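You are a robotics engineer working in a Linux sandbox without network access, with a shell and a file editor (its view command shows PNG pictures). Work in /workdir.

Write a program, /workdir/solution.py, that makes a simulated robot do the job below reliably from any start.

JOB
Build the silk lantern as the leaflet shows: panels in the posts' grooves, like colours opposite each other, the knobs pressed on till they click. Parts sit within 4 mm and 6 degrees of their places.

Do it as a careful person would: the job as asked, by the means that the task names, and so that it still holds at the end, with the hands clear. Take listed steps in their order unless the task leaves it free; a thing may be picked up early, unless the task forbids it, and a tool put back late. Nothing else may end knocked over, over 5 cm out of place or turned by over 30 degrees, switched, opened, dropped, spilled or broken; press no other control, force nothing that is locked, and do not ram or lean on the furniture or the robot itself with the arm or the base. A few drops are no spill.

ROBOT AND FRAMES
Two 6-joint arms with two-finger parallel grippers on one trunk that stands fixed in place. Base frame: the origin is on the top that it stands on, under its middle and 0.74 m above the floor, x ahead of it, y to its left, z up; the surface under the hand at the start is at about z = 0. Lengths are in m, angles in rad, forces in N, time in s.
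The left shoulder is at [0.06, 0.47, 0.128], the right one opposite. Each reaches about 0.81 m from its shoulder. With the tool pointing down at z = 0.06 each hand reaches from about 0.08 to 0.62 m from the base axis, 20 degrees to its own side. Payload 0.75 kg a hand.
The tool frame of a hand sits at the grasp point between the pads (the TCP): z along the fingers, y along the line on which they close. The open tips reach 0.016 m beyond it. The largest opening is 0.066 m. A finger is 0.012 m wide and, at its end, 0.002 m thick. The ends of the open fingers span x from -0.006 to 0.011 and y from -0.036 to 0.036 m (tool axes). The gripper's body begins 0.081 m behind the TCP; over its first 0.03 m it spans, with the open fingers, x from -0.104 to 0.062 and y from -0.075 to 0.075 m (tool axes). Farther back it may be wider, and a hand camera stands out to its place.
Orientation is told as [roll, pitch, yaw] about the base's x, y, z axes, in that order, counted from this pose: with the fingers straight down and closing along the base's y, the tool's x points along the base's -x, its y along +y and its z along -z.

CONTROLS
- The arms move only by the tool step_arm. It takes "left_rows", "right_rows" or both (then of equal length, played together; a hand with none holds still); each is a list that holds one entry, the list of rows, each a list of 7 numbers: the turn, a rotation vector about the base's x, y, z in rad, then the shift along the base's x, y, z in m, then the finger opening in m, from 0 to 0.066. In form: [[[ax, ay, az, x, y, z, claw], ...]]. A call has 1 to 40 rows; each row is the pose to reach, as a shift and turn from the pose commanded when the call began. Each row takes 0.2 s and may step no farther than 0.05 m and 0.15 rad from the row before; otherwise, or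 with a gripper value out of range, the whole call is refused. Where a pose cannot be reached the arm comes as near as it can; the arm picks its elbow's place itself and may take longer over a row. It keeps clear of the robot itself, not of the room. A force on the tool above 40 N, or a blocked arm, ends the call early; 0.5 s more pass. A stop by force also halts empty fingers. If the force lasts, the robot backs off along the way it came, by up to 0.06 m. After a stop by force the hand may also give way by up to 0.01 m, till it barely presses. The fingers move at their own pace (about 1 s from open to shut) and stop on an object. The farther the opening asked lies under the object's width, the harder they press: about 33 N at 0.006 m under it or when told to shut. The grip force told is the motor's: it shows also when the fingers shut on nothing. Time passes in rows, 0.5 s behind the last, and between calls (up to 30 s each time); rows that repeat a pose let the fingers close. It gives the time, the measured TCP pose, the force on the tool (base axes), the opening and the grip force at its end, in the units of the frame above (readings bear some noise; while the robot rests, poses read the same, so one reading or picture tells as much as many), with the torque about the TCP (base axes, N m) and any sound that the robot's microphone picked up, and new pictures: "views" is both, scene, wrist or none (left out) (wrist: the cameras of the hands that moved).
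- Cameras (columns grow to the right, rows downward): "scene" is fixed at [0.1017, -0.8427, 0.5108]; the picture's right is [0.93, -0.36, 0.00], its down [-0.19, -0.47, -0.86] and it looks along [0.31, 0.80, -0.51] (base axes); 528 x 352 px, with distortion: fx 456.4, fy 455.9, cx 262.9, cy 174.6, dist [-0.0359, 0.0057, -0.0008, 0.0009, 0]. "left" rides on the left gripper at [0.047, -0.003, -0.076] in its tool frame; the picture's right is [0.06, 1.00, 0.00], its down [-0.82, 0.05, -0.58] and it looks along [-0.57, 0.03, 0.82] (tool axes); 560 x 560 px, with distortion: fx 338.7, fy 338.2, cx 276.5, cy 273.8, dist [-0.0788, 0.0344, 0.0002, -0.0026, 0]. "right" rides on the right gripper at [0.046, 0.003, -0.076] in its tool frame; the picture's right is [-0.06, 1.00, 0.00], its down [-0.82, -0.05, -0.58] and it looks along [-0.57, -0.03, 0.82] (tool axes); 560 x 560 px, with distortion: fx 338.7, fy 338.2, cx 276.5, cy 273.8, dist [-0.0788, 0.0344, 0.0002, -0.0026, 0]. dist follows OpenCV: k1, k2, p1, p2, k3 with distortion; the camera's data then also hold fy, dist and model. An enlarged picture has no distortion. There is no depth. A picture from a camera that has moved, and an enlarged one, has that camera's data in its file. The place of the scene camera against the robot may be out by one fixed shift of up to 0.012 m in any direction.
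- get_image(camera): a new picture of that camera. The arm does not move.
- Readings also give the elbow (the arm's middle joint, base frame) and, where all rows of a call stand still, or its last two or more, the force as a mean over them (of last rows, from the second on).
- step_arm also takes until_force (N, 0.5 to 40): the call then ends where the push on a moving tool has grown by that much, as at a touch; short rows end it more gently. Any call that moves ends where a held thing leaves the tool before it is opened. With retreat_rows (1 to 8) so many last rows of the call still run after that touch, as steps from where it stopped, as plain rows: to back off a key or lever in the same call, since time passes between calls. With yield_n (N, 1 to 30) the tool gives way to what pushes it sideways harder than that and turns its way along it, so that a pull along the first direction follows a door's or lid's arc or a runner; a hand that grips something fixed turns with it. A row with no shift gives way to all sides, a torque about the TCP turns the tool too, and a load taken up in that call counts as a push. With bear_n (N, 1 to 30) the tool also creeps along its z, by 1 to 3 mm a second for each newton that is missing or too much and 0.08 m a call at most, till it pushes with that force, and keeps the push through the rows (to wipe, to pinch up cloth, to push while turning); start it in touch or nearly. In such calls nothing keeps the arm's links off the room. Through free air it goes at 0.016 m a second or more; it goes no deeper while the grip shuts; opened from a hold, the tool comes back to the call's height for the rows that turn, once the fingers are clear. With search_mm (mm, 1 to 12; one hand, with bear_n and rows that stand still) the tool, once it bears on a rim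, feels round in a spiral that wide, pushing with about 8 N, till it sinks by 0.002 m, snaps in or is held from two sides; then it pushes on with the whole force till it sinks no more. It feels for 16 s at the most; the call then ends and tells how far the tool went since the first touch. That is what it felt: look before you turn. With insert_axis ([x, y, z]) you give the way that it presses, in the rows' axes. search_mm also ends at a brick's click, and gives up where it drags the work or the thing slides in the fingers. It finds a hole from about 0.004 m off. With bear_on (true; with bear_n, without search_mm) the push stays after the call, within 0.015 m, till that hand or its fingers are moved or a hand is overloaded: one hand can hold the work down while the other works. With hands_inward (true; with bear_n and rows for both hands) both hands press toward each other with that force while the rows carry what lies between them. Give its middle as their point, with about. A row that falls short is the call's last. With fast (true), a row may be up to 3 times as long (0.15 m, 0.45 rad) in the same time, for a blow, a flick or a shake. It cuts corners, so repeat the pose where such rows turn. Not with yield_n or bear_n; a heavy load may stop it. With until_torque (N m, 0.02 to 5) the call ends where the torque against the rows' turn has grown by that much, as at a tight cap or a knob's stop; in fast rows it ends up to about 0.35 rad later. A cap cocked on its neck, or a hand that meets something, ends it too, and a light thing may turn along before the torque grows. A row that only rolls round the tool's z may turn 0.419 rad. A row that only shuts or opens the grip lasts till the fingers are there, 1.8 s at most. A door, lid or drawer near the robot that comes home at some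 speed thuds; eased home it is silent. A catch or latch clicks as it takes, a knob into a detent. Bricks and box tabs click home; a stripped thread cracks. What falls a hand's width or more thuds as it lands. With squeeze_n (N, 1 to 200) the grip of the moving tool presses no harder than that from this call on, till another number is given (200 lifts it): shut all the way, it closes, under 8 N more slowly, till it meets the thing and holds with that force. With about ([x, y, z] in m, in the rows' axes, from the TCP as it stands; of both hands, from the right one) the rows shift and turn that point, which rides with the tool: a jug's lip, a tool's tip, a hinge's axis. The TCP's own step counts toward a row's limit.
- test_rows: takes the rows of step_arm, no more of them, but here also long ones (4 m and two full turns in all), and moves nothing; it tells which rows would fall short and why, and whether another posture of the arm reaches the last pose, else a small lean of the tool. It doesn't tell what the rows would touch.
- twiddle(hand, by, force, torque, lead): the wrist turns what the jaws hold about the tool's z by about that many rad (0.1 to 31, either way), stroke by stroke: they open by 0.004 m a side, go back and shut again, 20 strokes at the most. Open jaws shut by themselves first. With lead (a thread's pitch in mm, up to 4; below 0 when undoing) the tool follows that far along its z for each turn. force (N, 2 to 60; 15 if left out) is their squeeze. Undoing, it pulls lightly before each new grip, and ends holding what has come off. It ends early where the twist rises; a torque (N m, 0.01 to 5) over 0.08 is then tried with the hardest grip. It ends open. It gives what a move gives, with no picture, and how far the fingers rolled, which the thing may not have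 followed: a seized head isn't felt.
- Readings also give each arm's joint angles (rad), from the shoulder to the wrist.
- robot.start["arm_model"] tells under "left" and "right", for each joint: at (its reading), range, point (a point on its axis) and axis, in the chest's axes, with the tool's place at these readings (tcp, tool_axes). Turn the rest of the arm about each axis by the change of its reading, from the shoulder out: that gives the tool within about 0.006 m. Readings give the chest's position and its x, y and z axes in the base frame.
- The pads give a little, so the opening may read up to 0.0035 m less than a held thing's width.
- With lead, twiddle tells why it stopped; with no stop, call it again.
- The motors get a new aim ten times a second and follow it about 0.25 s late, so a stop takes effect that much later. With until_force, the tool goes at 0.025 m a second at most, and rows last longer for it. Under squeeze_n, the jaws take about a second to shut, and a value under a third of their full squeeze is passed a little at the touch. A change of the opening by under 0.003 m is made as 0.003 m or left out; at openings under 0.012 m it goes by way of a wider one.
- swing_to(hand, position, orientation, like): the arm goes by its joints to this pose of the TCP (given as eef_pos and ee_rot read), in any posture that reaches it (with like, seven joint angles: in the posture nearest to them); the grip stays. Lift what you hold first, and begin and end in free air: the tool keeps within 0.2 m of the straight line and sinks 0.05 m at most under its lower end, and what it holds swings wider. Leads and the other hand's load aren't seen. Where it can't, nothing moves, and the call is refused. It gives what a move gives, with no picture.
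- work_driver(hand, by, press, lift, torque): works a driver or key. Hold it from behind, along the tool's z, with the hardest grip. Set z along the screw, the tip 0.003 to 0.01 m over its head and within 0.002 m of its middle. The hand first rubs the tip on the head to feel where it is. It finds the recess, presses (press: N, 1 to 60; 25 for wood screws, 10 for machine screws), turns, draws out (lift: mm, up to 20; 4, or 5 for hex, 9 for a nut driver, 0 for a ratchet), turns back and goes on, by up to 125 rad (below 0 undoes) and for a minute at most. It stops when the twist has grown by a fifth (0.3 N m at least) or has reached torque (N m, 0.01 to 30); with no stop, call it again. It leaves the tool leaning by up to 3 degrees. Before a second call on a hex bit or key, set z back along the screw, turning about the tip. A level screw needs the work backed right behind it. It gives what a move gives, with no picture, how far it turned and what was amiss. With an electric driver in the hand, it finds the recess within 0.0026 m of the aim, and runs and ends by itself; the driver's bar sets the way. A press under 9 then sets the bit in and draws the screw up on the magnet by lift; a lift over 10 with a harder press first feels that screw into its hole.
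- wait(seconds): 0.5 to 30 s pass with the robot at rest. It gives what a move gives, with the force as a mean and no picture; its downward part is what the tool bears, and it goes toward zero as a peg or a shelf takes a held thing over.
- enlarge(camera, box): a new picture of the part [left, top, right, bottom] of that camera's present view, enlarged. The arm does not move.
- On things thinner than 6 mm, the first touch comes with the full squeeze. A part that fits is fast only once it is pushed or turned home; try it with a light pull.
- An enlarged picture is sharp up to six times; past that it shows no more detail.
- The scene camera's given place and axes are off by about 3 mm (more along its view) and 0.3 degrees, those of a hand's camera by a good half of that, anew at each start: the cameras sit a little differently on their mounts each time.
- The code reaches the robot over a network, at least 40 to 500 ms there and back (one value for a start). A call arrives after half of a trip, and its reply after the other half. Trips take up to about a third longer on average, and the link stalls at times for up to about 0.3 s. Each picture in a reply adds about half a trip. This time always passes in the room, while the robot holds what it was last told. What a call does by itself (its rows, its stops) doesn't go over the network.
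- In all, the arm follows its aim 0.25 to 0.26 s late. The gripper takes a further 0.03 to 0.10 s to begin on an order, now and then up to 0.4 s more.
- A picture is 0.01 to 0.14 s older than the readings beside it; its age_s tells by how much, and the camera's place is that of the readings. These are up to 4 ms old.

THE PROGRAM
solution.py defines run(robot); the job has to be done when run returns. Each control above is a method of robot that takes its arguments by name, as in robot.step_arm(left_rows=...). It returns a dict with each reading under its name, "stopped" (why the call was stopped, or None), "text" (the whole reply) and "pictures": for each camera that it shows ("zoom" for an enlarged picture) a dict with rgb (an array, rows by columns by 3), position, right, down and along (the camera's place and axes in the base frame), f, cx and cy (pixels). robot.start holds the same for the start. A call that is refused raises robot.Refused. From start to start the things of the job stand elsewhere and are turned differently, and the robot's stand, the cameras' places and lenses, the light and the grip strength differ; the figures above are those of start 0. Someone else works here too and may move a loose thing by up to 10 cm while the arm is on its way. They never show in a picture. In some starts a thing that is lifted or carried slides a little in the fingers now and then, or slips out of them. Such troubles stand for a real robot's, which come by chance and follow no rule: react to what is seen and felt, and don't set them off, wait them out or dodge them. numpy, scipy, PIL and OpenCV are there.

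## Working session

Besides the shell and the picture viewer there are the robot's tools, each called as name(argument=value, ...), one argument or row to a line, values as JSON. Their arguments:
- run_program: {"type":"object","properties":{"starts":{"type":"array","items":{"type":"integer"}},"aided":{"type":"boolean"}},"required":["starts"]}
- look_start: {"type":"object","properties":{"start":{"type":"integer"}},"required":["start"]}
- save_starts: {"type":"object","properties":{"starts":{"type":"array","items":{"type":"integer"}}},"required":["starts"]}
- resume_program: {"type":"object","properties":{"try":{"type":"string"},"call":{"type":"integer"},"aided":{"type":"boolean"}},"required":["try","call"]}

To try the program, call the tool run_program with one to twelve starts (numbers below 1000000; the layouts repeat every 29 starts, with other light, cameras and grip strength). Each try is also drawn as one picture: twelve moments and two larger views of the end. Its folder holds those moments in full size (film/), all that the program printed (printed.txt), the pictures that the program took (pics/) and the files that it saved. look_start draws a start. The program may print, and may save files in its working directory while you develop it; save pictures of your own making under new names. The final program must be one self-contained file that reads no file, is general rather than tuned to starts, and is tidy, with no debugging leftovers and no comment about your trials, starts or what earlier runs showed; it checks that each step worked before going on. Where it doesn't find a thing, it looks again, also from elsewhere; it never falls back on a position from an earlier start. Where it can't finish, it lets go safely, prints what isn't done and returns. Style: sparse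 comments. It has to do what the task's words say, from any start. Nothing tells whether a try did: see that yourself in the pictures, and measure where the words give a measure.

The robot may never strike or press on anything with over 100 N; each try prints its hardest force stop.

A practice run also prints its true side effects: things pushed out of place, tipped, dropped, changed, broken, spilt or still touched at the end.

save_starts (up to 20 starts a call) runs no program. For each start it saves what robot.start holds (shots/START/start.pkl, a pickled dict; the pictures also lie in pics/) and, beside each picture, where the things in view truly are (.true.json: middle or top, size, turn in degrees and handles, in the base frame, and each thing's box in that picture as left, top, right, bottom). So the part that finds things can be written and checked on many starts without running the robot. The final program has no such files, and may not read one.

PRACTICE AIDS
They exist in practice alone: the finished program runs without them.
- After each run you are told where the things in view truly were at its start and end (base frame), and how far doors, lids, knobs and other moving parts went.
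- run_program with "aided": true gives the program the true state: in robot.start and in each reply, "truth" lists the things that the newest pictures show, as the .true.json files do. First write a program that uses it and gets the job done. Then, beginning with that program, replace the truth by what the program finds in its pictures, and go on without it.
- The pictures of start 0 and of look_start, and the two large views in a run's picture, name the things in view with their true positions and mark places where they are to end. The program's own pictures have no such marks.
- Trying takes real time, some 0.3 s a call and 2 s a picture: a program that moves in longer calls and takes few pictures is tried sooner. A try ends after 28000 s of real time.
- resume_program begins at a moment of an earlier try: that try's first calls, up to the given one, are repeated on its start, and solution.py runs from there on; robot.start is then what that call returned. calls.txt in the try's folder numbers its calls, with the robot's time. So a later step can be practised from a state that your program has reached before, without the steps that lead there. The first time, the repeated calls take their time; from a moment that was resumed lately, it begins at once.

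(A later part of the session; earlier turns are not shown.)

View /workdir/v/a.png

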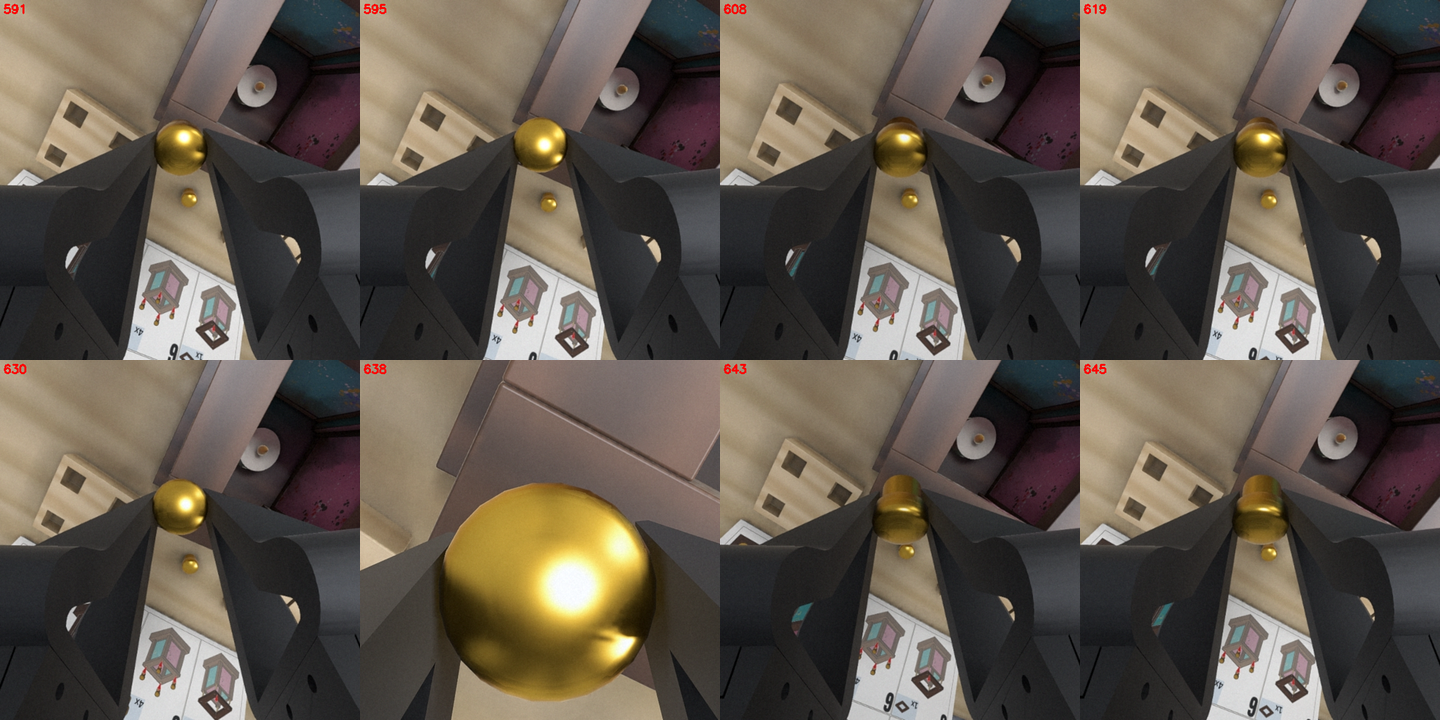

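```bash
cd /workdir; grep -n -i "knob" src/p1_core.py src/p4_scene.py; rm -f v/a.png; python pv.py 054_start149 4 360 746:140,100,420,380 769:140,100,420,380 801:140,100,420,380 803:140,100,420,380 808:140,100,420,380 811 819:140,100,420,380 849:140,100,420,380; ./sl.sh 054_start149 735 800
```

```text
src/p1_core.py:1:"""Builds the silk lantern: candle, posts, panels, frame, knobs.
src/p1_core.py:340:def knob_shape():
src/p4_scene.py:10:COUNTS = {'base': 1, 'candle': 1, 'holder': 1, 'panel': 4, 'frame': 1, 'knob': 4}
src/p4_scene.py:13:LYING = {'candle': pose((-0.024, 0, 0.019), rot_y(90 * DEG)), 'knob': pose((-0.012, 0, 0.0082), rot_y(81.6 * DEG)),
src/p4_scene.py:68:                       'knob': knob_shape(), **{colour: panel_shape(colour) for colour in (PINK, TEAL, SILK)}}
src/p4_scene.py:118:                                           ('knob', 0.5, [0.018], [0]), ('holder', 0.42, [0.09, 0.135, 0.156], TURNED)):
src/p4_scene.py:333:            rests, small = evidence.search(np.eye(3)), thing.name == 'knob'
735 track knob 0.9 46 0.8 2523
735 seated knob 1.8 -0.1 -1.4 0 -0.4 0.5 0.3
735 plan knob
737 track knob 0.1 34 0 1757
737 track knob 0.1 33 0 1705
737 track knob 0.9 41 0.9 1805
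737 note the knob is not in its place
746 track knob 0.8 1.0 0.9 19 15 17 0.9 0.8 0.9 375 407 313
746 guess knob 0.1 1.8 0.7 401.7 -204.0 11.0 0 0 1.0
746 track knob 0.9 1.0 0.9 19 16 17 0.9 0.8 0.9 383 391 329
746 guess knob 0.1 1.9 0.6 401.7 -204.0 11.0 0 0 1.0
746 track knob 0.7 0.8 0.8 15 13 16 0.8 0.8 0.7 441 358 331
746 guess knob 0.1 1.5 0.6 398.8 -207.8 11.0 0.6 0.7 0.1
746 track knob 0.5 0.6 0.6 19 13 15 0.8 0.7 0.7 413 366 324
746 guess knob 0 1.2 0.6 398.6 -208.6 9.7 0.2 0.9 0
746 track knob 0.8 0.5 0.6 17 16 15 0.8 0.7 0.7 401 375 376
746 guess knob 0.1 1.2 0.5 400.5 -204.8 9.8 -0.9 0 0.1
746 track knob 0.7 0.5 0.6 19 15 16 0.8 0.7 0.7 421 363 363
746 guess knob 0.1 1.2 0.5 400.5 -205.1 9.7 -0.9 0 0.1
746 track knob 0.7 0.6 0.6 19 15 16 0.8 0.8 0.7 430 368 352
746 guess knob 0.1 1.4 0.6 400.3 -205.4 10 -0.6 -0.7 0.2
746 track knob 0.7 0.6 0.6 17 13 15 0.8 0.7 0.7 387 368 329
746 guess knob 0 1.4 0.5 397.7 -205.9 10.2 -0.2 -0.9 0
746 track knob 0.6 0.5 0.7 18 17 17 0.7 0.7 0.8 459 403 336
746 guess knob 0.1 1.2 0.5 401.4 -205.4 9.0 0.9 -0.3 0.1
746 track knob 0.7 0.6 0.8 19 16 15 0.7 0.7 0.8 464 321 349
746 guess knob 0.1 1.4 0.5 400.3 -206.5 9.5 1.0 0 0
746 track knob 1.0 1.0 0.9 15 13 17 0.9 0.8 0.9 397 392 315
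746 guess knob 0 1.9 0.6 401.5 -204.0 10.1 0 0 1.0
746 track knob 1.0 1.0 0.8 16 13 15 0.9 0.8 0.8 341 396 337
746 guess knob 0 1.9 0.7 400.4 -205.4 10.5 0.1 0.2 0.9
746 track knob 1.0 1.0 0.9 18 14 15 0.9 0.8 0.8 336 394 337
746 guess knob 0 1.9 0.7 400.3 -205.5 10.6 0.2 0.2 0.9
746 track knob 0.8 0.8 0.8 25 16 18 0.9 0.8 0.7 287 378 359
746 guess knob 0 1.6 0.6 400.1 -204.8 12.8 -0.3 0 -0.9
746 track knob 0.8 0.8 0.8 25 16 17 0.9 0.8 0.8 301 393 350
746 guess knob 0 1.6 0.6 399.7 -204.8 14.0 -0.2 -0.1 -0.9
746 track knob 0.7 0.7 0.8 24 18 17 0.9 0.8 0.8 335 397 337
746 guess knob 0 1.5 0.6 399.3 -205.7 16.0 -0.3 -0.3 -0.8
746 track knob 1.0 0.9 0.9 18 15 17 0.9 0.8 0.9 390 412 281
746 guess knob 0 1.9 0.6 402.1 -204.2 9.9 0 0 0.9
746 track knob 1.0 1.0 0.9 19 14 16 0.9 0.8 0.9 367 400 324
746 guess knob 0 1.9 0.6 401.5 -203.9 10.1 0 0 1.0
746 track knob 0.9 1.0 0.9 19 14 17 0.9 0.8 0.9 374 392 317
746 guess knob 0 1.9 0.6 401.6 -204.0 10.1 0 0 1.0
746 track knob 1.0 1.0 0.8 18 14 15 0.9 0.8 0.9 337 395 318
746 guess knob 0 1.9 0.6 400.9 -204.8 10.3 0.1 0.1 0.9
746 note found knob 1.7 401.7 -204.0 11.0 2.4
746 track knob 0.9 1.0 0.9 18 14 17 0.9 0.8 0.9 375 403 321
746 guess knob 0.1 1.9 0.6 401.8 -204.3 11.3 0 0 1.0
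746 track knob 1.0 0.9 1.0 18 15 15 0.9 0.8 0.9 393 394 301
746 guess knob 0.1 1.9 0.6 402.1 -204.0 11.2 0 0 1.0
746 track knob 0.6 0.9 0.6 17 11 15 0.8 0.8 0.8 438 398 322
746 guess knob 0.1 1.3 0.6 399.4 -207.4 10.7 0.3 0.9 0
746 track knob 0.7 0.8 0.6 15 10 12 0.7 0.7 0.7 396 319 324
746 guess knob 0 1.4 0.4 398.9 -213.5 10.3 0.1 0.9 0.2
746 track knob 0.6 0.8 0.6 19 15 16 0.8 0.7 0.7 425 379 367
746 guess knob 0.1 1.4 0.5 400.9 -204.1 9.9 -0.9 0 0.1
746 track knob 0.7 0.7 0.6 19 15 17 0.8 0.8 0.7 423 345 348
746 guess knob 0.1 1.4 0.5 400.7 -205.7 9.9 -0.7 -0.6 0.1
746 track knob 0.6 0.7 0.5 17 14 16 0.8 0.8 0.8 420 340 305
746 guess knob 0.1 1.2 0.5 399.9 -207.4 10.6 -0.6 -0.7 0.1
746 track knob 0.5 0.6 0.6 20 15 17 0.7 0.7 0.7 421 405 385
746 guess knob 0.1 1.1 0.4 398.7 -201.9 10.2 0.8 -0.5 0
746 track knob 0.5 0.5 0.7 16 17 17 0.7 0.7 0.8 458 392 354
746 guess knob 0.1 1.2 0.5 400.8 -205.7 9.6 0.9 -0.3 0.1
746 track knob 0.8 0.7 0.5 11 11 11 0.8 0.7 0.7 365 228 263
746 guess knob 0 1.3 0.5 394.5 -211.1 10 0.7 0.6 0.1
746 track knob 0.7 0.6 0.8 14 13 15 0.8 0.8 0.8 415 301 314
746 guess knob 0 1.5 0.5 397.7 -208.3 10.7 0.6 0.7 0.2
746 track knob 0.6 0.6 0.6 19 13 16 0.8 0.7 0.7 411 344 331
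746 guess knob 0 1.3 0.5 398.8 -208.6 9.8 0.2 0.9 0
746 track knob 0.8 0.6 0.4 17 15 15 0.8 0.7 0.7 413 366 365
746 guess knob 0.1 1.3 0.5 400.8 -204.6 9.9 -0.9 0 0.1
746 track knob 0.7 0.6 0.5 19 15 14 0.8 0.7 0.7 440 392 368
746 guess knob 0.1 1.2 0.5 400.6 -204.1 9.6 -0.9 0 0.1
746 track knob 0.8 0.8 0.7 20 16 15 0.8 0.8 0.7 441 359 344
746 guess knob 0.1 1.5 0.5 400.6 -206.4 9.7 -0.8 -0.4 0.1
746 track knob 0.6 0.7 0.5 18 14 14 0.8 0.7 0.7 414 358 306
746 guess knob 0 1.2 0.5 397.7 -205.6 10.5 -0.3 -0.9 0.1
746 track knob 0.5 0.5 0.8 19 14 18 0.7 0.7 0.8 455 399 354
746 guess knob 0.1 1.3 0.5 399.0 -204.5 9.6 0.8 -0.4 0.2
746 track knob 0.6 0.5 0.6 14 18 16 0.7 0.7 0.8 441 354 332
746 guess knob 0.1 1.2 0.5 399.6 -206.3 10.2 0.9 0 0.1
746 track knob 1.0 1.0 0.9 13 13 14 0.8 0.9 0.8 414 341 336
746 guess knob 0 1.9 0.6 402.2 -202.8 9.3 -0.1 -0.1 0.9
746 track knob 1.0 0.9 0.9 15 14 17 0.9 0.8 0.9 356 380 326
746 guess knob 0 1.9 0.6 401.0 -204.0 10.3 0 0 1.0
746 track knob 0.8 0.7 0.8 25 18 17 0.8 0.8 0.8 323 395 353
746 guess knob 0 1.6 0.7 399.7 -205.6 15.0 -0.3 -0.3 -0.8
746 track knob 0.7 0.7 0.7 22 18 19 0.9 0.8 0.9 371 381 330
746 guess knob 0 1.5 0.7 401.6 -204.3 13.5 0 0 -1.0
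746 track knob 0.8 1.0 0.9 14 14 17 0.8 0.8 0.8 312 386 340
746 guess knob 0 1.8 0.6 399.6 -205.6 11.4 0.2 0.2 0.9
746 track knob 0.8 0.6 0.8 25 16 17 0.9 0.8 0.8 294 366 355
746 guess knob 0 1.5 0.7 399.8 -204.9 13.3 -0.2 -0.1 -0.9
746 track knob 1.0 1.0 0.8 18 13 15 0.9 0.8 0.9 341 408 329
746 guess knob 0 1.9 0.7 400.7 -205.2 10.8 0.1 0.2 0.9
746 track knob 1.0 1.0 0.8 17 14 15 0.9 0.8 0.9 321 405 321
746 guess knob 0 1.9 0.7 400.7 -205.1 10.7 0.1 0.2 0.9
746 track knob 0.9 1.0 1.0 18 14 16 0.8 0.9 0.9 378 396 310
746 guess knob 0 1.9 0.6 401.8 -204.0 10 0 0 1.0
746 track knob 0.8 1.0 0.9 18 14 17 0.9 0.9 0.9 370 395 317
746 guess knob 0 1.8 0.6 401.5 -204.0 10.4 0 0 1.0
746 note found knob 1.7 402.1 -204.0 11.2 4.9
746 plan knob
748 track knob 1.0 31 0.9 1513
750 track knob 1.0 30 0.9 2386
754 grip knob 20.3 0.2 0 0.3 0.1
756 !! step_arm stopped in row 9 (right hand): the held thing left the tool; the commanded pose is now the measured one 
757 note the knob slipped out of the hand
767 track knob 0.6 0.7 0.7 16 20 18 0.4 0.9 0.9 387 442 364
767 guess knob 0.1 1.4 0.6 427.3 -141.3 10.4 0 0 1.0
767 track knob 0.7 0.7 0.7 17 20 18 0.4 0.9 0.9 395 440 362
767 guess knob 0.1 1.4 0.5 427.2 -141.7 10.7 0 0 1.0
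767 track knob 0.3 0.6 0.2 22 20 19 0.3 0.6 0.5 487 459 379
767 guess knob 0.1 0.8 0.5 425.9 -141.6 9.8 0.7 -0.6 0.1
767 track knob 0.4 0.6 0.5 21 20 19 0.4 0.8 0.7 489 414 343
767 guess knob 0.1 1.0 0.3 427.7 -144.1 9.0 0.9 0.1 0.2
767 track knob 0.6 0.5 0.5 23 21 17 0.3 0.8 0.7 465 406 419
767 guess knob 0.1 1.1 0.3 423.0 -144.2 9.8 0.7 0.6 0
767 track knob 0.5 0.4 0.7 24 21 18 0.4 0.7 0.7 408 461 409
767 guess knob 0.1 1.1 0.4 427.5 -144.3 9.4 0.1 0.9 0
767 track knob 0.5 0.6 0.5 22 17 22 0.3 0.8 0.6 457 463 383
767 guess knob 0.1 1.0 0.3 431.6 -145.0 9.5 -0.8 0.4 0.1
767 track knob 0.6 0.5 0.4 20 19 19 0.4 0.7 0.6 491 438 393
767 guess knob 0.1 1.1 0.3 432.2 -141.4 9.5 -1.0 0 0
767 track knob 0.5 0.5 0.6 23 19 15 0.4 0.7 0.7 403 463 415
767 guess knob 0.1 1.0 0.3 431.0 -138.9 9.4 -0.8 -0.4 0.1
767 track knob 0.6 0.4 0.6 20 20 16 0.4 0.8 0.8 473 437 418
767 guess knob 0.1 1.0 0.4 427.6 -140 9.7 0 -0.9 0.1
767 track knob 0.6 0.8 0.7 26 22 20 0.5 0.9 0.8 322 464 401
767 guess knob 0 1.4 0.5 426.8 -141.5 9.3 -0.3 0 -0.9
767 track knob 0.6 0.7 0.7 26 22 20 0.5 0.9 0.8 335 478 385
767 guess knob 0 1.4 0.5 426.6 -142.4 8.8 -0.3 0.1 -0.9
767 track knob 0.6 0.9 1.0 16 13 13 0.4 0.9 0.9 364 381 321
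767 guess knob 0 1.7 0.6 425.4 -141.3 3.9 0 0 1.0
767 track knob 0.6 0.8 0.6 26 22 20 0.5 0.9 0.9 312 479 385
767 guess knob 0 1.4 0.6 426.8 -141.4 9.6 -0.3 0 -0.9
767 track knob 0.7 0.9 0.7 17 14 14 0.4 0.9 0.8 444 368 337
767 guess knob -0.1 1.6 0.5 429.9 -141.1 2.0 -0.5 0 0.8
767 track knob 0.7 1.0 0.8 14 13 13 0.5 0.9 0.9 416 351 312
767 guess knob -0.1 1.7 0.5 429.3 -141.5 1.5 -0.4 0 0.8
767 track knob 0.8 0.8 1.0 16 14 13 0.4 0.9 0.8 425 334 317
767 guess knob -0.1 1.7 0.5 429.3 -142.1 1.3 -0.4 0 0.9
767 track knob 0.6 1.0 1.0 17 13 13 0.5 0.9 0.9 402 362 301
767 guess knob -0.1 1.7 0.5 427.6 -140.9 3.2 -0.2 0 0.9
767 note found knob 1.3 427.2 -141.7 10.7 1.3
769 track knob 1.0 0.7 0.7 0.8 29 19 20 18 0.9 0 0.9 0.9 970 0 444 350
769 guess knob 0.1 1.7 0.6 425.7 -141.2 11.1 0 0 1.0
769 track knob 1.0 0.7 0.7 0.7 29 19 20 18 0.9 0 0.9 0.9 992 0 441 354
769 guess knob 0.1 1.7 0.6 425.7 -141.3 11.1 0 0 1.0
769 track knob 0.4 0.5 0.4 0.6 39 20 20 18 0.7 0.8 0 0.8 1043 464 0 431
769 guess knob 0.1 1.0 0.4 423.4 -139.4 9.7 0.4 -0.9 0
769 track knob 0.4 0.6 0.5 0.5 36 20 21 19 0.7 0.8 0 0.7 1132 492 0 356
769 guess knob 0.1 1.1 0.4 422.2 -139.9 9.8 0.8 -0.5 0
769 track knob 0.3 0.5 0.2 0.4 33 19 20 19 0.7 0.8 0 0.8 1237 435 0 387
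769 guess knob 0.1 0.7 0.5 424.7 -141.5 9.8 0.9 0.2 0.1
769 track knob 0.4 0.5 0.5 0.6 35 20 22 17 0.7 0.7 0 0.7 1212 458 0 419
769 guess knob 0.1 1.0 0.4 423.8 -145.1 9.6 0.4 0.8 0.1
769 track knob 0.4 0.3 0.6 0.6 34 24 16 19 0.7 0 0.8 0.7 1197 0 482 385
769 guess knob 0.1 1.0 0.5 426.8 -145.5 9.5 -0.4 0.9 0.1
769 track knob 0.5 0.3 0.7 0.4 36 21 17 19 0.8 0 0.9 0.8 1083 0 472 368
769 guess knob 0.1 1.0 0.4 427.4 -143.6 9.5 -0.8 0.4 0.1
769 track knob 0.5 0.5 0.4 0.6 38 20 21 18 0.6 0 0.7 0.7 1053 0 463 403
769 guess knob 0.1 1.0 0.3 431.9 -139.4 9.5 -0.9 -0.3 0
769 track knob 0.4 0.5 0.4 0.7 38 24 25 16 0.8 0.8 0 0.9 1050 393 0 416
769 guess knob 0.1 1.0 0.5 426.1 -140.5 9.9 -0.5 -0.8 0.1
769 track knob 0.4 0.3 0.4 0.6 39 22 20 15 0.7 0 0.8 0.8 1071 0 432 413
769 guess knob 0.1 0.8 0.5 425.6 -141.8 9.8 -0.1 -0.9 0.1
769 track knob 0.4 0.6 0.4 0.3 38 19 21 18 0.7 0.8 0 0.6 1036 469 0 402
769 guess knob 0.1 0.9 0.5 425.2 -141.9 9.8 0.6 -0.7 0.1
769 track knob 0.5 0.5 0.4 0.5 32 21 20 19 0.7 0.7 0 0.7 1220 440 0 366
769 guess knob 0.1 1.0 0.5 425.0 -142.4 9.8 0.9 -0.1 0.1
769 track knob 0.5 0.5 0.5 0.6 35 22 24 18 0.7 0 0.7 0.7 1195 0 403 431
769 guess knob 0.1 1.0 0.4 422.6 -144.5 9.8 0.6 0.7 0
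769 track knob 0.4 0.4 0.5 0.6 34 22 20 17 0.7 0 0.7 0.8 1187 0 463 405
769 guess knob 0.1 1.0 0.4 424.3 -145.4 9.6 0.2 0.9 0.1
769 track knob 0.4 0.4 0.7 0.6 33 24 21 18 0.7 0 0.9 0.8 1182 0 480 334
769 guess knob 0.1 1.1 0.4 427.4 -144.7 8.8 -0.6 0.7 0.1
769 track knob 0.4 0.2 0.7 0.5 37 21 17 19 0.7 0 0.9 0.7 1053 0 476 381
769 guess knob 0.1 0.9 0.4 426.2 -142.5 9.8 -0.9 0.1 0.1
769 track knob 0.4 0.5 0.5 0.5 39 20 22 17 0.6 0 0.6 0.7 1037 0 446 402
769 guess knob 0.1 1.0 0.5 426.1 -142.0 9.8 -0.7 -0.6 0.1
769 track knob 1.0 0.7 0.8 0.8 30 19 20 18 0.9 0 0.9 0.9 993 0 436 339
769 guess knob 0 1.7 0.6 425.4 -141.3 9.4 0 -0.1 0.9
769 track knob 0.8 0.6 0.5 0.6 43 25 24 21 0.9 0 0.8 0.8 849 0 465 425
769 guess knob 0 1.4 0.6 426.1 -141.6 20 -0.1 -0.1 -0.9
769 track knob 0.7 0.6 0.6 0.8 41 22 23 21 1.0 0 0.9 0.9 815 0 442 396
769 guess knob 0 1.4 0.7 426.0 -141.0 11.1 -0.1 -0.2 -0.9
769 track knob 0.7 0.5 0.7 0.7 42 25 23 22 1.0 0 0.9 0.9 822 0 474 403
769 guess knob 0 1.3 0.6 426.1 -141.4 15.8 -0.1 0 -0.9
769 track knob 0.7 0.6 0.6 0.8 41 22 23 21 1.0 0 0.9 0.9 802 0 432 407
769 guess knob 0 1.4 0.6 425.8 -140.9 11.6 -0.1 -0.1 -0.9
769 track knob 0.7 0.7 0.7 0.8 41 21 23 21 1.0 0 0.9 0.9 773 0 431 410
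769 guess knob 0 1.5 0.6 425.9 -140.7 10.8 -0.1 -0.1 -0.9
769 track knob 1.0 0.8 0.8 0.8 29 17 20 18 0.9 0 0.9 0.9 978 0 452 342
769 guess knob 0 1.7 0.6 425.5 -141.4 9.6 0 -0.1 0.9
769 track knob 1.0 0.7 0.7 0.7 30 20 20 18 0.9 0 0.9 0.9 954 0 440 355
769 guess knob 0 1.6 0.6 425.7 -141.3 10.5 0 0 1.0
769 track knob 1.0 0.7 0.8 0.8 29 18 20 17 0.9 0 0.9 0.9 974 0 433 346
769 guess knob 0 1.7 0.6 425.5 -141.4 9.5 0 -0.1 0.9
769 track knob 1.0 0.7 0.6 0.7 29 20 19 18 0.9 0 0.9 0.9 966 0 434 356
769 guess knob 0 1.6 0.6 425.8 -141.3 10.6 0 0 1.0
769 note found knob 1.5 425.7 -141.3 11.1 4.4
769 plan knob
771 track knob 1.0 37 0.9 2405
773 track knob 0.9 35 0.9 2422
777 grip knob 20.3 0.6 0.7 0.2 1.9
780 track knob 0.9 46 0.9 4416
780 sight -0.3 1.8 0 -0.5 0 -2.0
782 track knob 0.9 48 0.9 4541
783 sight -0.4 2.1 0 -0.5 0 -2.7
785 track knob 0.9 47 0.9 4414
786 sight -0.6 3.1 0 -0.5 0 -2.8
787 settled knob 0 0.5 -0.2 -0.4 1.0
789 track knob 0.9 48 0.9 4404
789 sight -0.6 2.5 0 -0.3 0 -2.5
789 stage 6.5 6.7 7.2 -0.2 0 -7.2
790 press -0.1 0.6 -0.6 1.0 1.8 11.6
791 press 0.2 0.5 -0.6 0.4 0.8 10.9
792 press 0.4 0.4 -1.2 0 0.8 14.3
793 !! step_arm None snap 
793 press 0.4 0.1 -2.0 0 1.8 15.0
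797 track knob 0.9 40 0.9 2003
797 seated knob 1.8 0.9 1.4 0 -0.2 0.1 0.2
797 plan knob
799 track knob 0.6 42 1.0 1911
```

View /workdir/v/a.png

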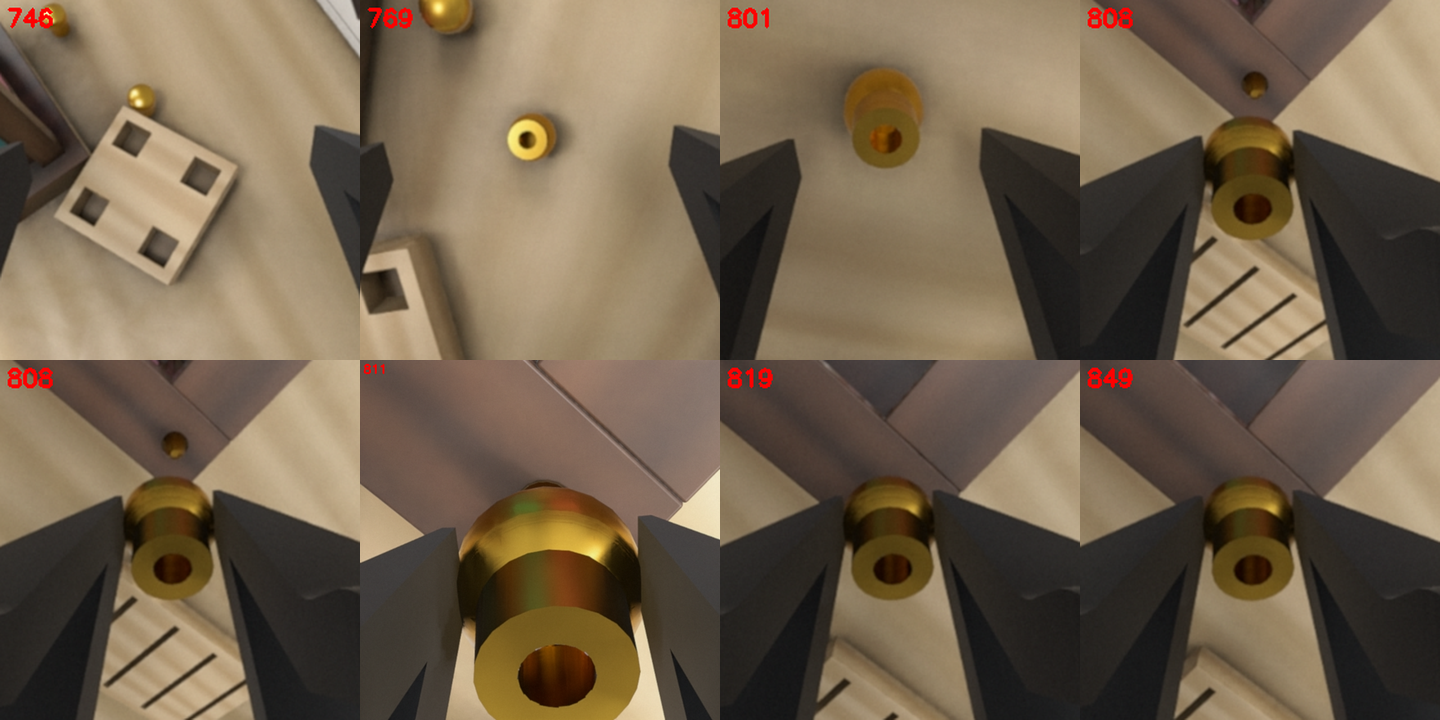

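```bash
cd /workdir; sed -n 175,379p src/p1_core.py
```

```text
SOCKET_FLOOR = 8 * MM
POST_WOOD = 137 * MM
POST_TIP = 159 * MM
PANEL_W, PANEL_H = 96 * MM, 114 * MM
FRAME_H = 12 * MM
STAND_FLOOR = 8 * MM
STAND_TOP = 28 * MM


class Shape:
    """Convex solids, plus the edges and round outlines that show in a picture. Given in mm."""

    def __init__(self):
        self.planes, self.stuff, self.cloud, self.edges, self.rounds = [], [], [], [], []

    def solid(self, points, stuff):
        points = np.array(points, float) * MM
        planes = np.unique(ConvexHull(points).equations.round(7), axis=0)
        self.planes.append(np.resize(planes, (SIDES + 2, 4)))
        self.stuff.append(stuff)
        self.cloud.append(points)
        on = np.abs(points @ planes[:, :3].T + planes[:, 3]) < 1e-5
        for i, j in itertools.combinations(range(len(points)), 2):
            if (on[i] & on[j]).sum() >= 2:
                count = min(12, int(norm(points[i] - points[j]) / 0.012))
                self.cloud.append(np.linspace(points[i], points[j], count + 2)[1:-1])

    def edge(self, a, b, slack=0.15, dark=(0, 0, 0), border=False):
        """dark points to the darker side; a border counts only where two materials meet."""
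        self.edges.append(np.r_[np.array(a) * MM, np.array(b) * MM, dark, slack * MM, border, 1])

    def loop(self, points, slack=0.15, hole=False, border=False):
        points = np.array(points, float)
        for a, b in zip(points, np.roll(points, -1, 0)):
            self.edge(a, b, slack, unit(points.mean(0) - (a + b) / 2) * hole, border)
            self.edges[-1][-1] = max(1, len(points) / 4) if hole else 1

    def box(self, low, high, stuff, edges=True):
        points = np.array(list(itertools.product(*zip(low, high))), float)
        self.solid(points, stuff)
        for a, b in itertools.combinations(points, 2):
            if edges and (a != b).sum() == 1:
                self.edge(a, b)

    def turned(self, profile, stuff, slack=0.15, solid=None):
        self.rounds.append((np.concatenate([ring(r, z, 40) for r, z in profile]) * MM, slack * MM))
        r, low, high = solid or (max(r for r, _ in profile), profile[0][1], profile[-1][1])
        self.solid(np.r_[ring(r, low, SIDES), ring(r, high, SIDES)], stuff)

    def done(self):
        self.planes, self.stuff = np.array(self.planes), np.array(self.stuff)
        self.edges = np.array(self.edges).reshape(-1, 12)
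        self.cloud = np.concatenate(self.cloud)
        self.middle = (self.cloud.min(0) + self.cloud.max(0)) / 2
        self.radius = norm(self.cloud - self.middle).max()
        return self

    def samples(self):
        """Points just under the surface: (the points, the number of each one's material, the materials)."""
        points = RNG.uniform(self.cloud.min(0), self.cloud.max(0), (12000, 3))
        depth = np.array([(points @ planes[:, :3].T + planes[:, 3]).max(1) for planes in self.planes])
        stuff = np.where(np.abs(depth.min(0) + 1.5 * MM) < 1.5 * MM, self.stuff[depth.argmin(0)], -1)
        stuffs = np.unique(stuff[stuff >= 0])
        groups = [points[stuff == s][:max(14, int(70 * (stuff == s).sum() / (stuff >= 0).sum()))] for s in stuffs]
        return np.concatenate(groups), np.repeat(np.arange(len(groups)), [len(g) for g in groups]), stuffs

    def distance(self, points):
        out = points @ self.planes[..., :3].reshape(-1, 3).T + self.planes[..., 3].ravel()
        return out.reshape(*points.shape[:-1], len(self.planes), -1).max(-1).min(-1)


def compound(parts):
    """One shape made of (shape, pose) parts."""
    s = Shape()
    for shape, T in parts:
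        s.planes += list(shape.planes @ inv(T))
        s.stuff += list(shape.stuff)
        s.cloud.append(apply(T, shape.cloud))
        e = shape.edges
        s.edges += list(np.c_[apply(T, e[:, :3]), apply(T, e[:, 3:6]), e[:, 6:9] @ T[:3, :3].T, e[:, 9:]])
        s.rounds += [(apply(T, points), slack) for points, slack in shape.rounds]
    return s.done()


def ring(r, z, n, at=(0, 0)):
    a = np.arange(n) * 2 * np.pi / n
    return np.c_[at[0] + r * np.cos(a), at[1] + r * np.sin(a), np.full(n, z)]


def square(half, z, at=(0, 0)):
    return np.array([[at[0] + sx * half, at[1] + sy * half, z] for sx, sy in ((-1, -1), (1, -1), (1, 1), (-1, 1))])


def base_shape():
    s = Shape()
    s.box((-78, -78, 0), (78, 78, 30), WOOD)
    for c in CORNERS:
        s.loop(square(10.6, 29.6, c / MM), 0.4, hole=True)
    s.loop(ring(19.8, 29.6, 16), 0.5, hole=True)
    return s.done()


def groove_edges(s, R):
    def at(*p):
        return R @ p
    for y in (-3.2, 3.2):
        s.edge(at(10, y, 137), at(5, y, 137), 0.1)
        s.edge(at(10, y, 137), at(10, y, 20), 0.15, dark=at(0, -np.sign(y), 0))
    s.edge(at(5, -3.2, 137), at(5, 3.2, 137), 0.1)


def post_shape(grooves=(0, 1)):
    """The grooves face +x and +y."""
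    s = Shape()
    s.box((-10, -10, 0), (10, 10, 137), WOOD, edges=False)
    s.loop(square(10, 0), hole=-1)
    for k in range(4):
        R = rot_z(k * np.pi / 2)
        s.edge(R @ (10, 10, 0), R @ (10, 10, 137))
        for y in (-1, 1):
            s.edge(R @ (10, 10 * y, 137), R @ (10, 3.2 * y, 137), 0.1)
        if k in grooves:
            groove_edges(s, R)
    s.turned([(3.5, 137), (3.5, 155), (1.2, 159)], BRASS, 0.1, solid=(3.5, 137, 157))
    return s.done()


def panel_shape(colour):
    s = Shape()
    for low, high in (((-48, 0), (-39, 114)), ((39, 0), (48, 114)), ((-39, 0), (39, 9)), ((-39, 105), (39, 114))):
        s.box((low[0], -2.5, low[1]), (high[0], 2.5, high[1]), WOOD, edges=False)
    s.box((-39, -0.5, 9), (39, 0.5, 105), colour, edges=False)
    outline = [(-48, 0), (48, 0), (48, 114), (-48, 114)]
    for x, z in outline:
        s.edge((x, -2.5, z), (x, 2.5, z), 0.1)
    for y in (-1, 1):
        s.loop([(x, 2.5 * y, z) for x, z in outline])
        for depth in (2.5, 0.5):
            s.loop([(x, depth * y, z) for x, z in ((-39, 9), (39, 9), (39, 105), (-39, 105))], 0.25, border=True)
    return s.done()


def frame_shape():
    s = Shape()
    for k in range(4):
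        s.solid(np.array(list(itertools.product((-68, 68), (40, 68), (0, 12)))) @ rot_z(k * np.pi / 2), WOOD)
    for half in (40, 68):
        s.loop(square(half, 0), 0.2)
        s.loop(square(half, 12))
    for a, b in zip(square(68, 0), square(68, 12)):
        s.edge(a, b)
    for c in CORNERS:
        s.loop(ring(4.2, 12, 8, c / MM), 0.2, hole=True)
    return s.done()


def candle_shape():
    s = Shape()
    s.turned([(19, 0), (19, 48)], WAX, 0.2)
    for z in (0, 48):
        s.loop(ring(19, z, 24), 0.2)
    s.turned([(1.5, 48), (4, 54), (3.3, 59), (0.6, 65)], FLAME, 0.4, solid=(3.5, 48, 62))
    return s.done()


def knob_shape():
    s = Shape()
    s.turned([(8.3, 0), (8.3, 12)], BRASS, 0.2)
    s.turned([(8.6, 12), (10.6, 15), (11, 18.5), (9.8, 22), (6, 24.3), (1, 25)], BRASS, 0.25, solid=(10, 13.5, 23))
    return s.done()


def plain_shape(low, high, stuff, edges=False):
    s = Shape()
    s.box(low, high, stuff, edges)
    return s.done()


def foot_shape():
    """What an arm stands on, about its shoulder."""
    s = Shape()
    s.solid(np.r_[ring(114, -128, SIDES), ring(114, -114, SIDES)], BLACK)
    s.solid(np.r_[ring(84, -128, SIDES), ring(84, 30, SIDES)], BLACK)
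    return s.done()


def finger_shape(sign):
    """The inner face of the tip lies at y = 0."""
    def slab(z, x0, x1, inner, outer):
        return [(x, y * sign, z) for x in (x0, x1) for y in (inner, outer)]
    s = Shape()
    s.solid(slab(16, -2.5, 7.5, 0, 2) + slab(-50, -20.7, 16, 4.9, 42), BLACK)
    s.solid(slab(-50, -20.7, 16, 4.9, 42) + slab(-81, -24, 22, 7, 42), BLACK)
    s.edge((7.5, 0, 16), (-2.5, 0, 16), 0.3)
    s.edge((-2.5, 0, 16), (-15.3, 3.4 * sign, -30.3), 0.3)
    s.edge((7.5, 2 * sign, 16), (10, 14 * sign, -3.8), 0.5)
    return s.done()


def palm_shape():
    s = Shape()
    for low, high in (((-45, -75, -125), (62, 75, -81)), ((-112, -30, -160), (-45, 30, -85)),
                      ((28, -22, -81), (64, 22, -66)), ((-42, -45, -235), (42, 45, -125))):
        s.box(low, high, BLACK, edges=False)
    return s.done()
```

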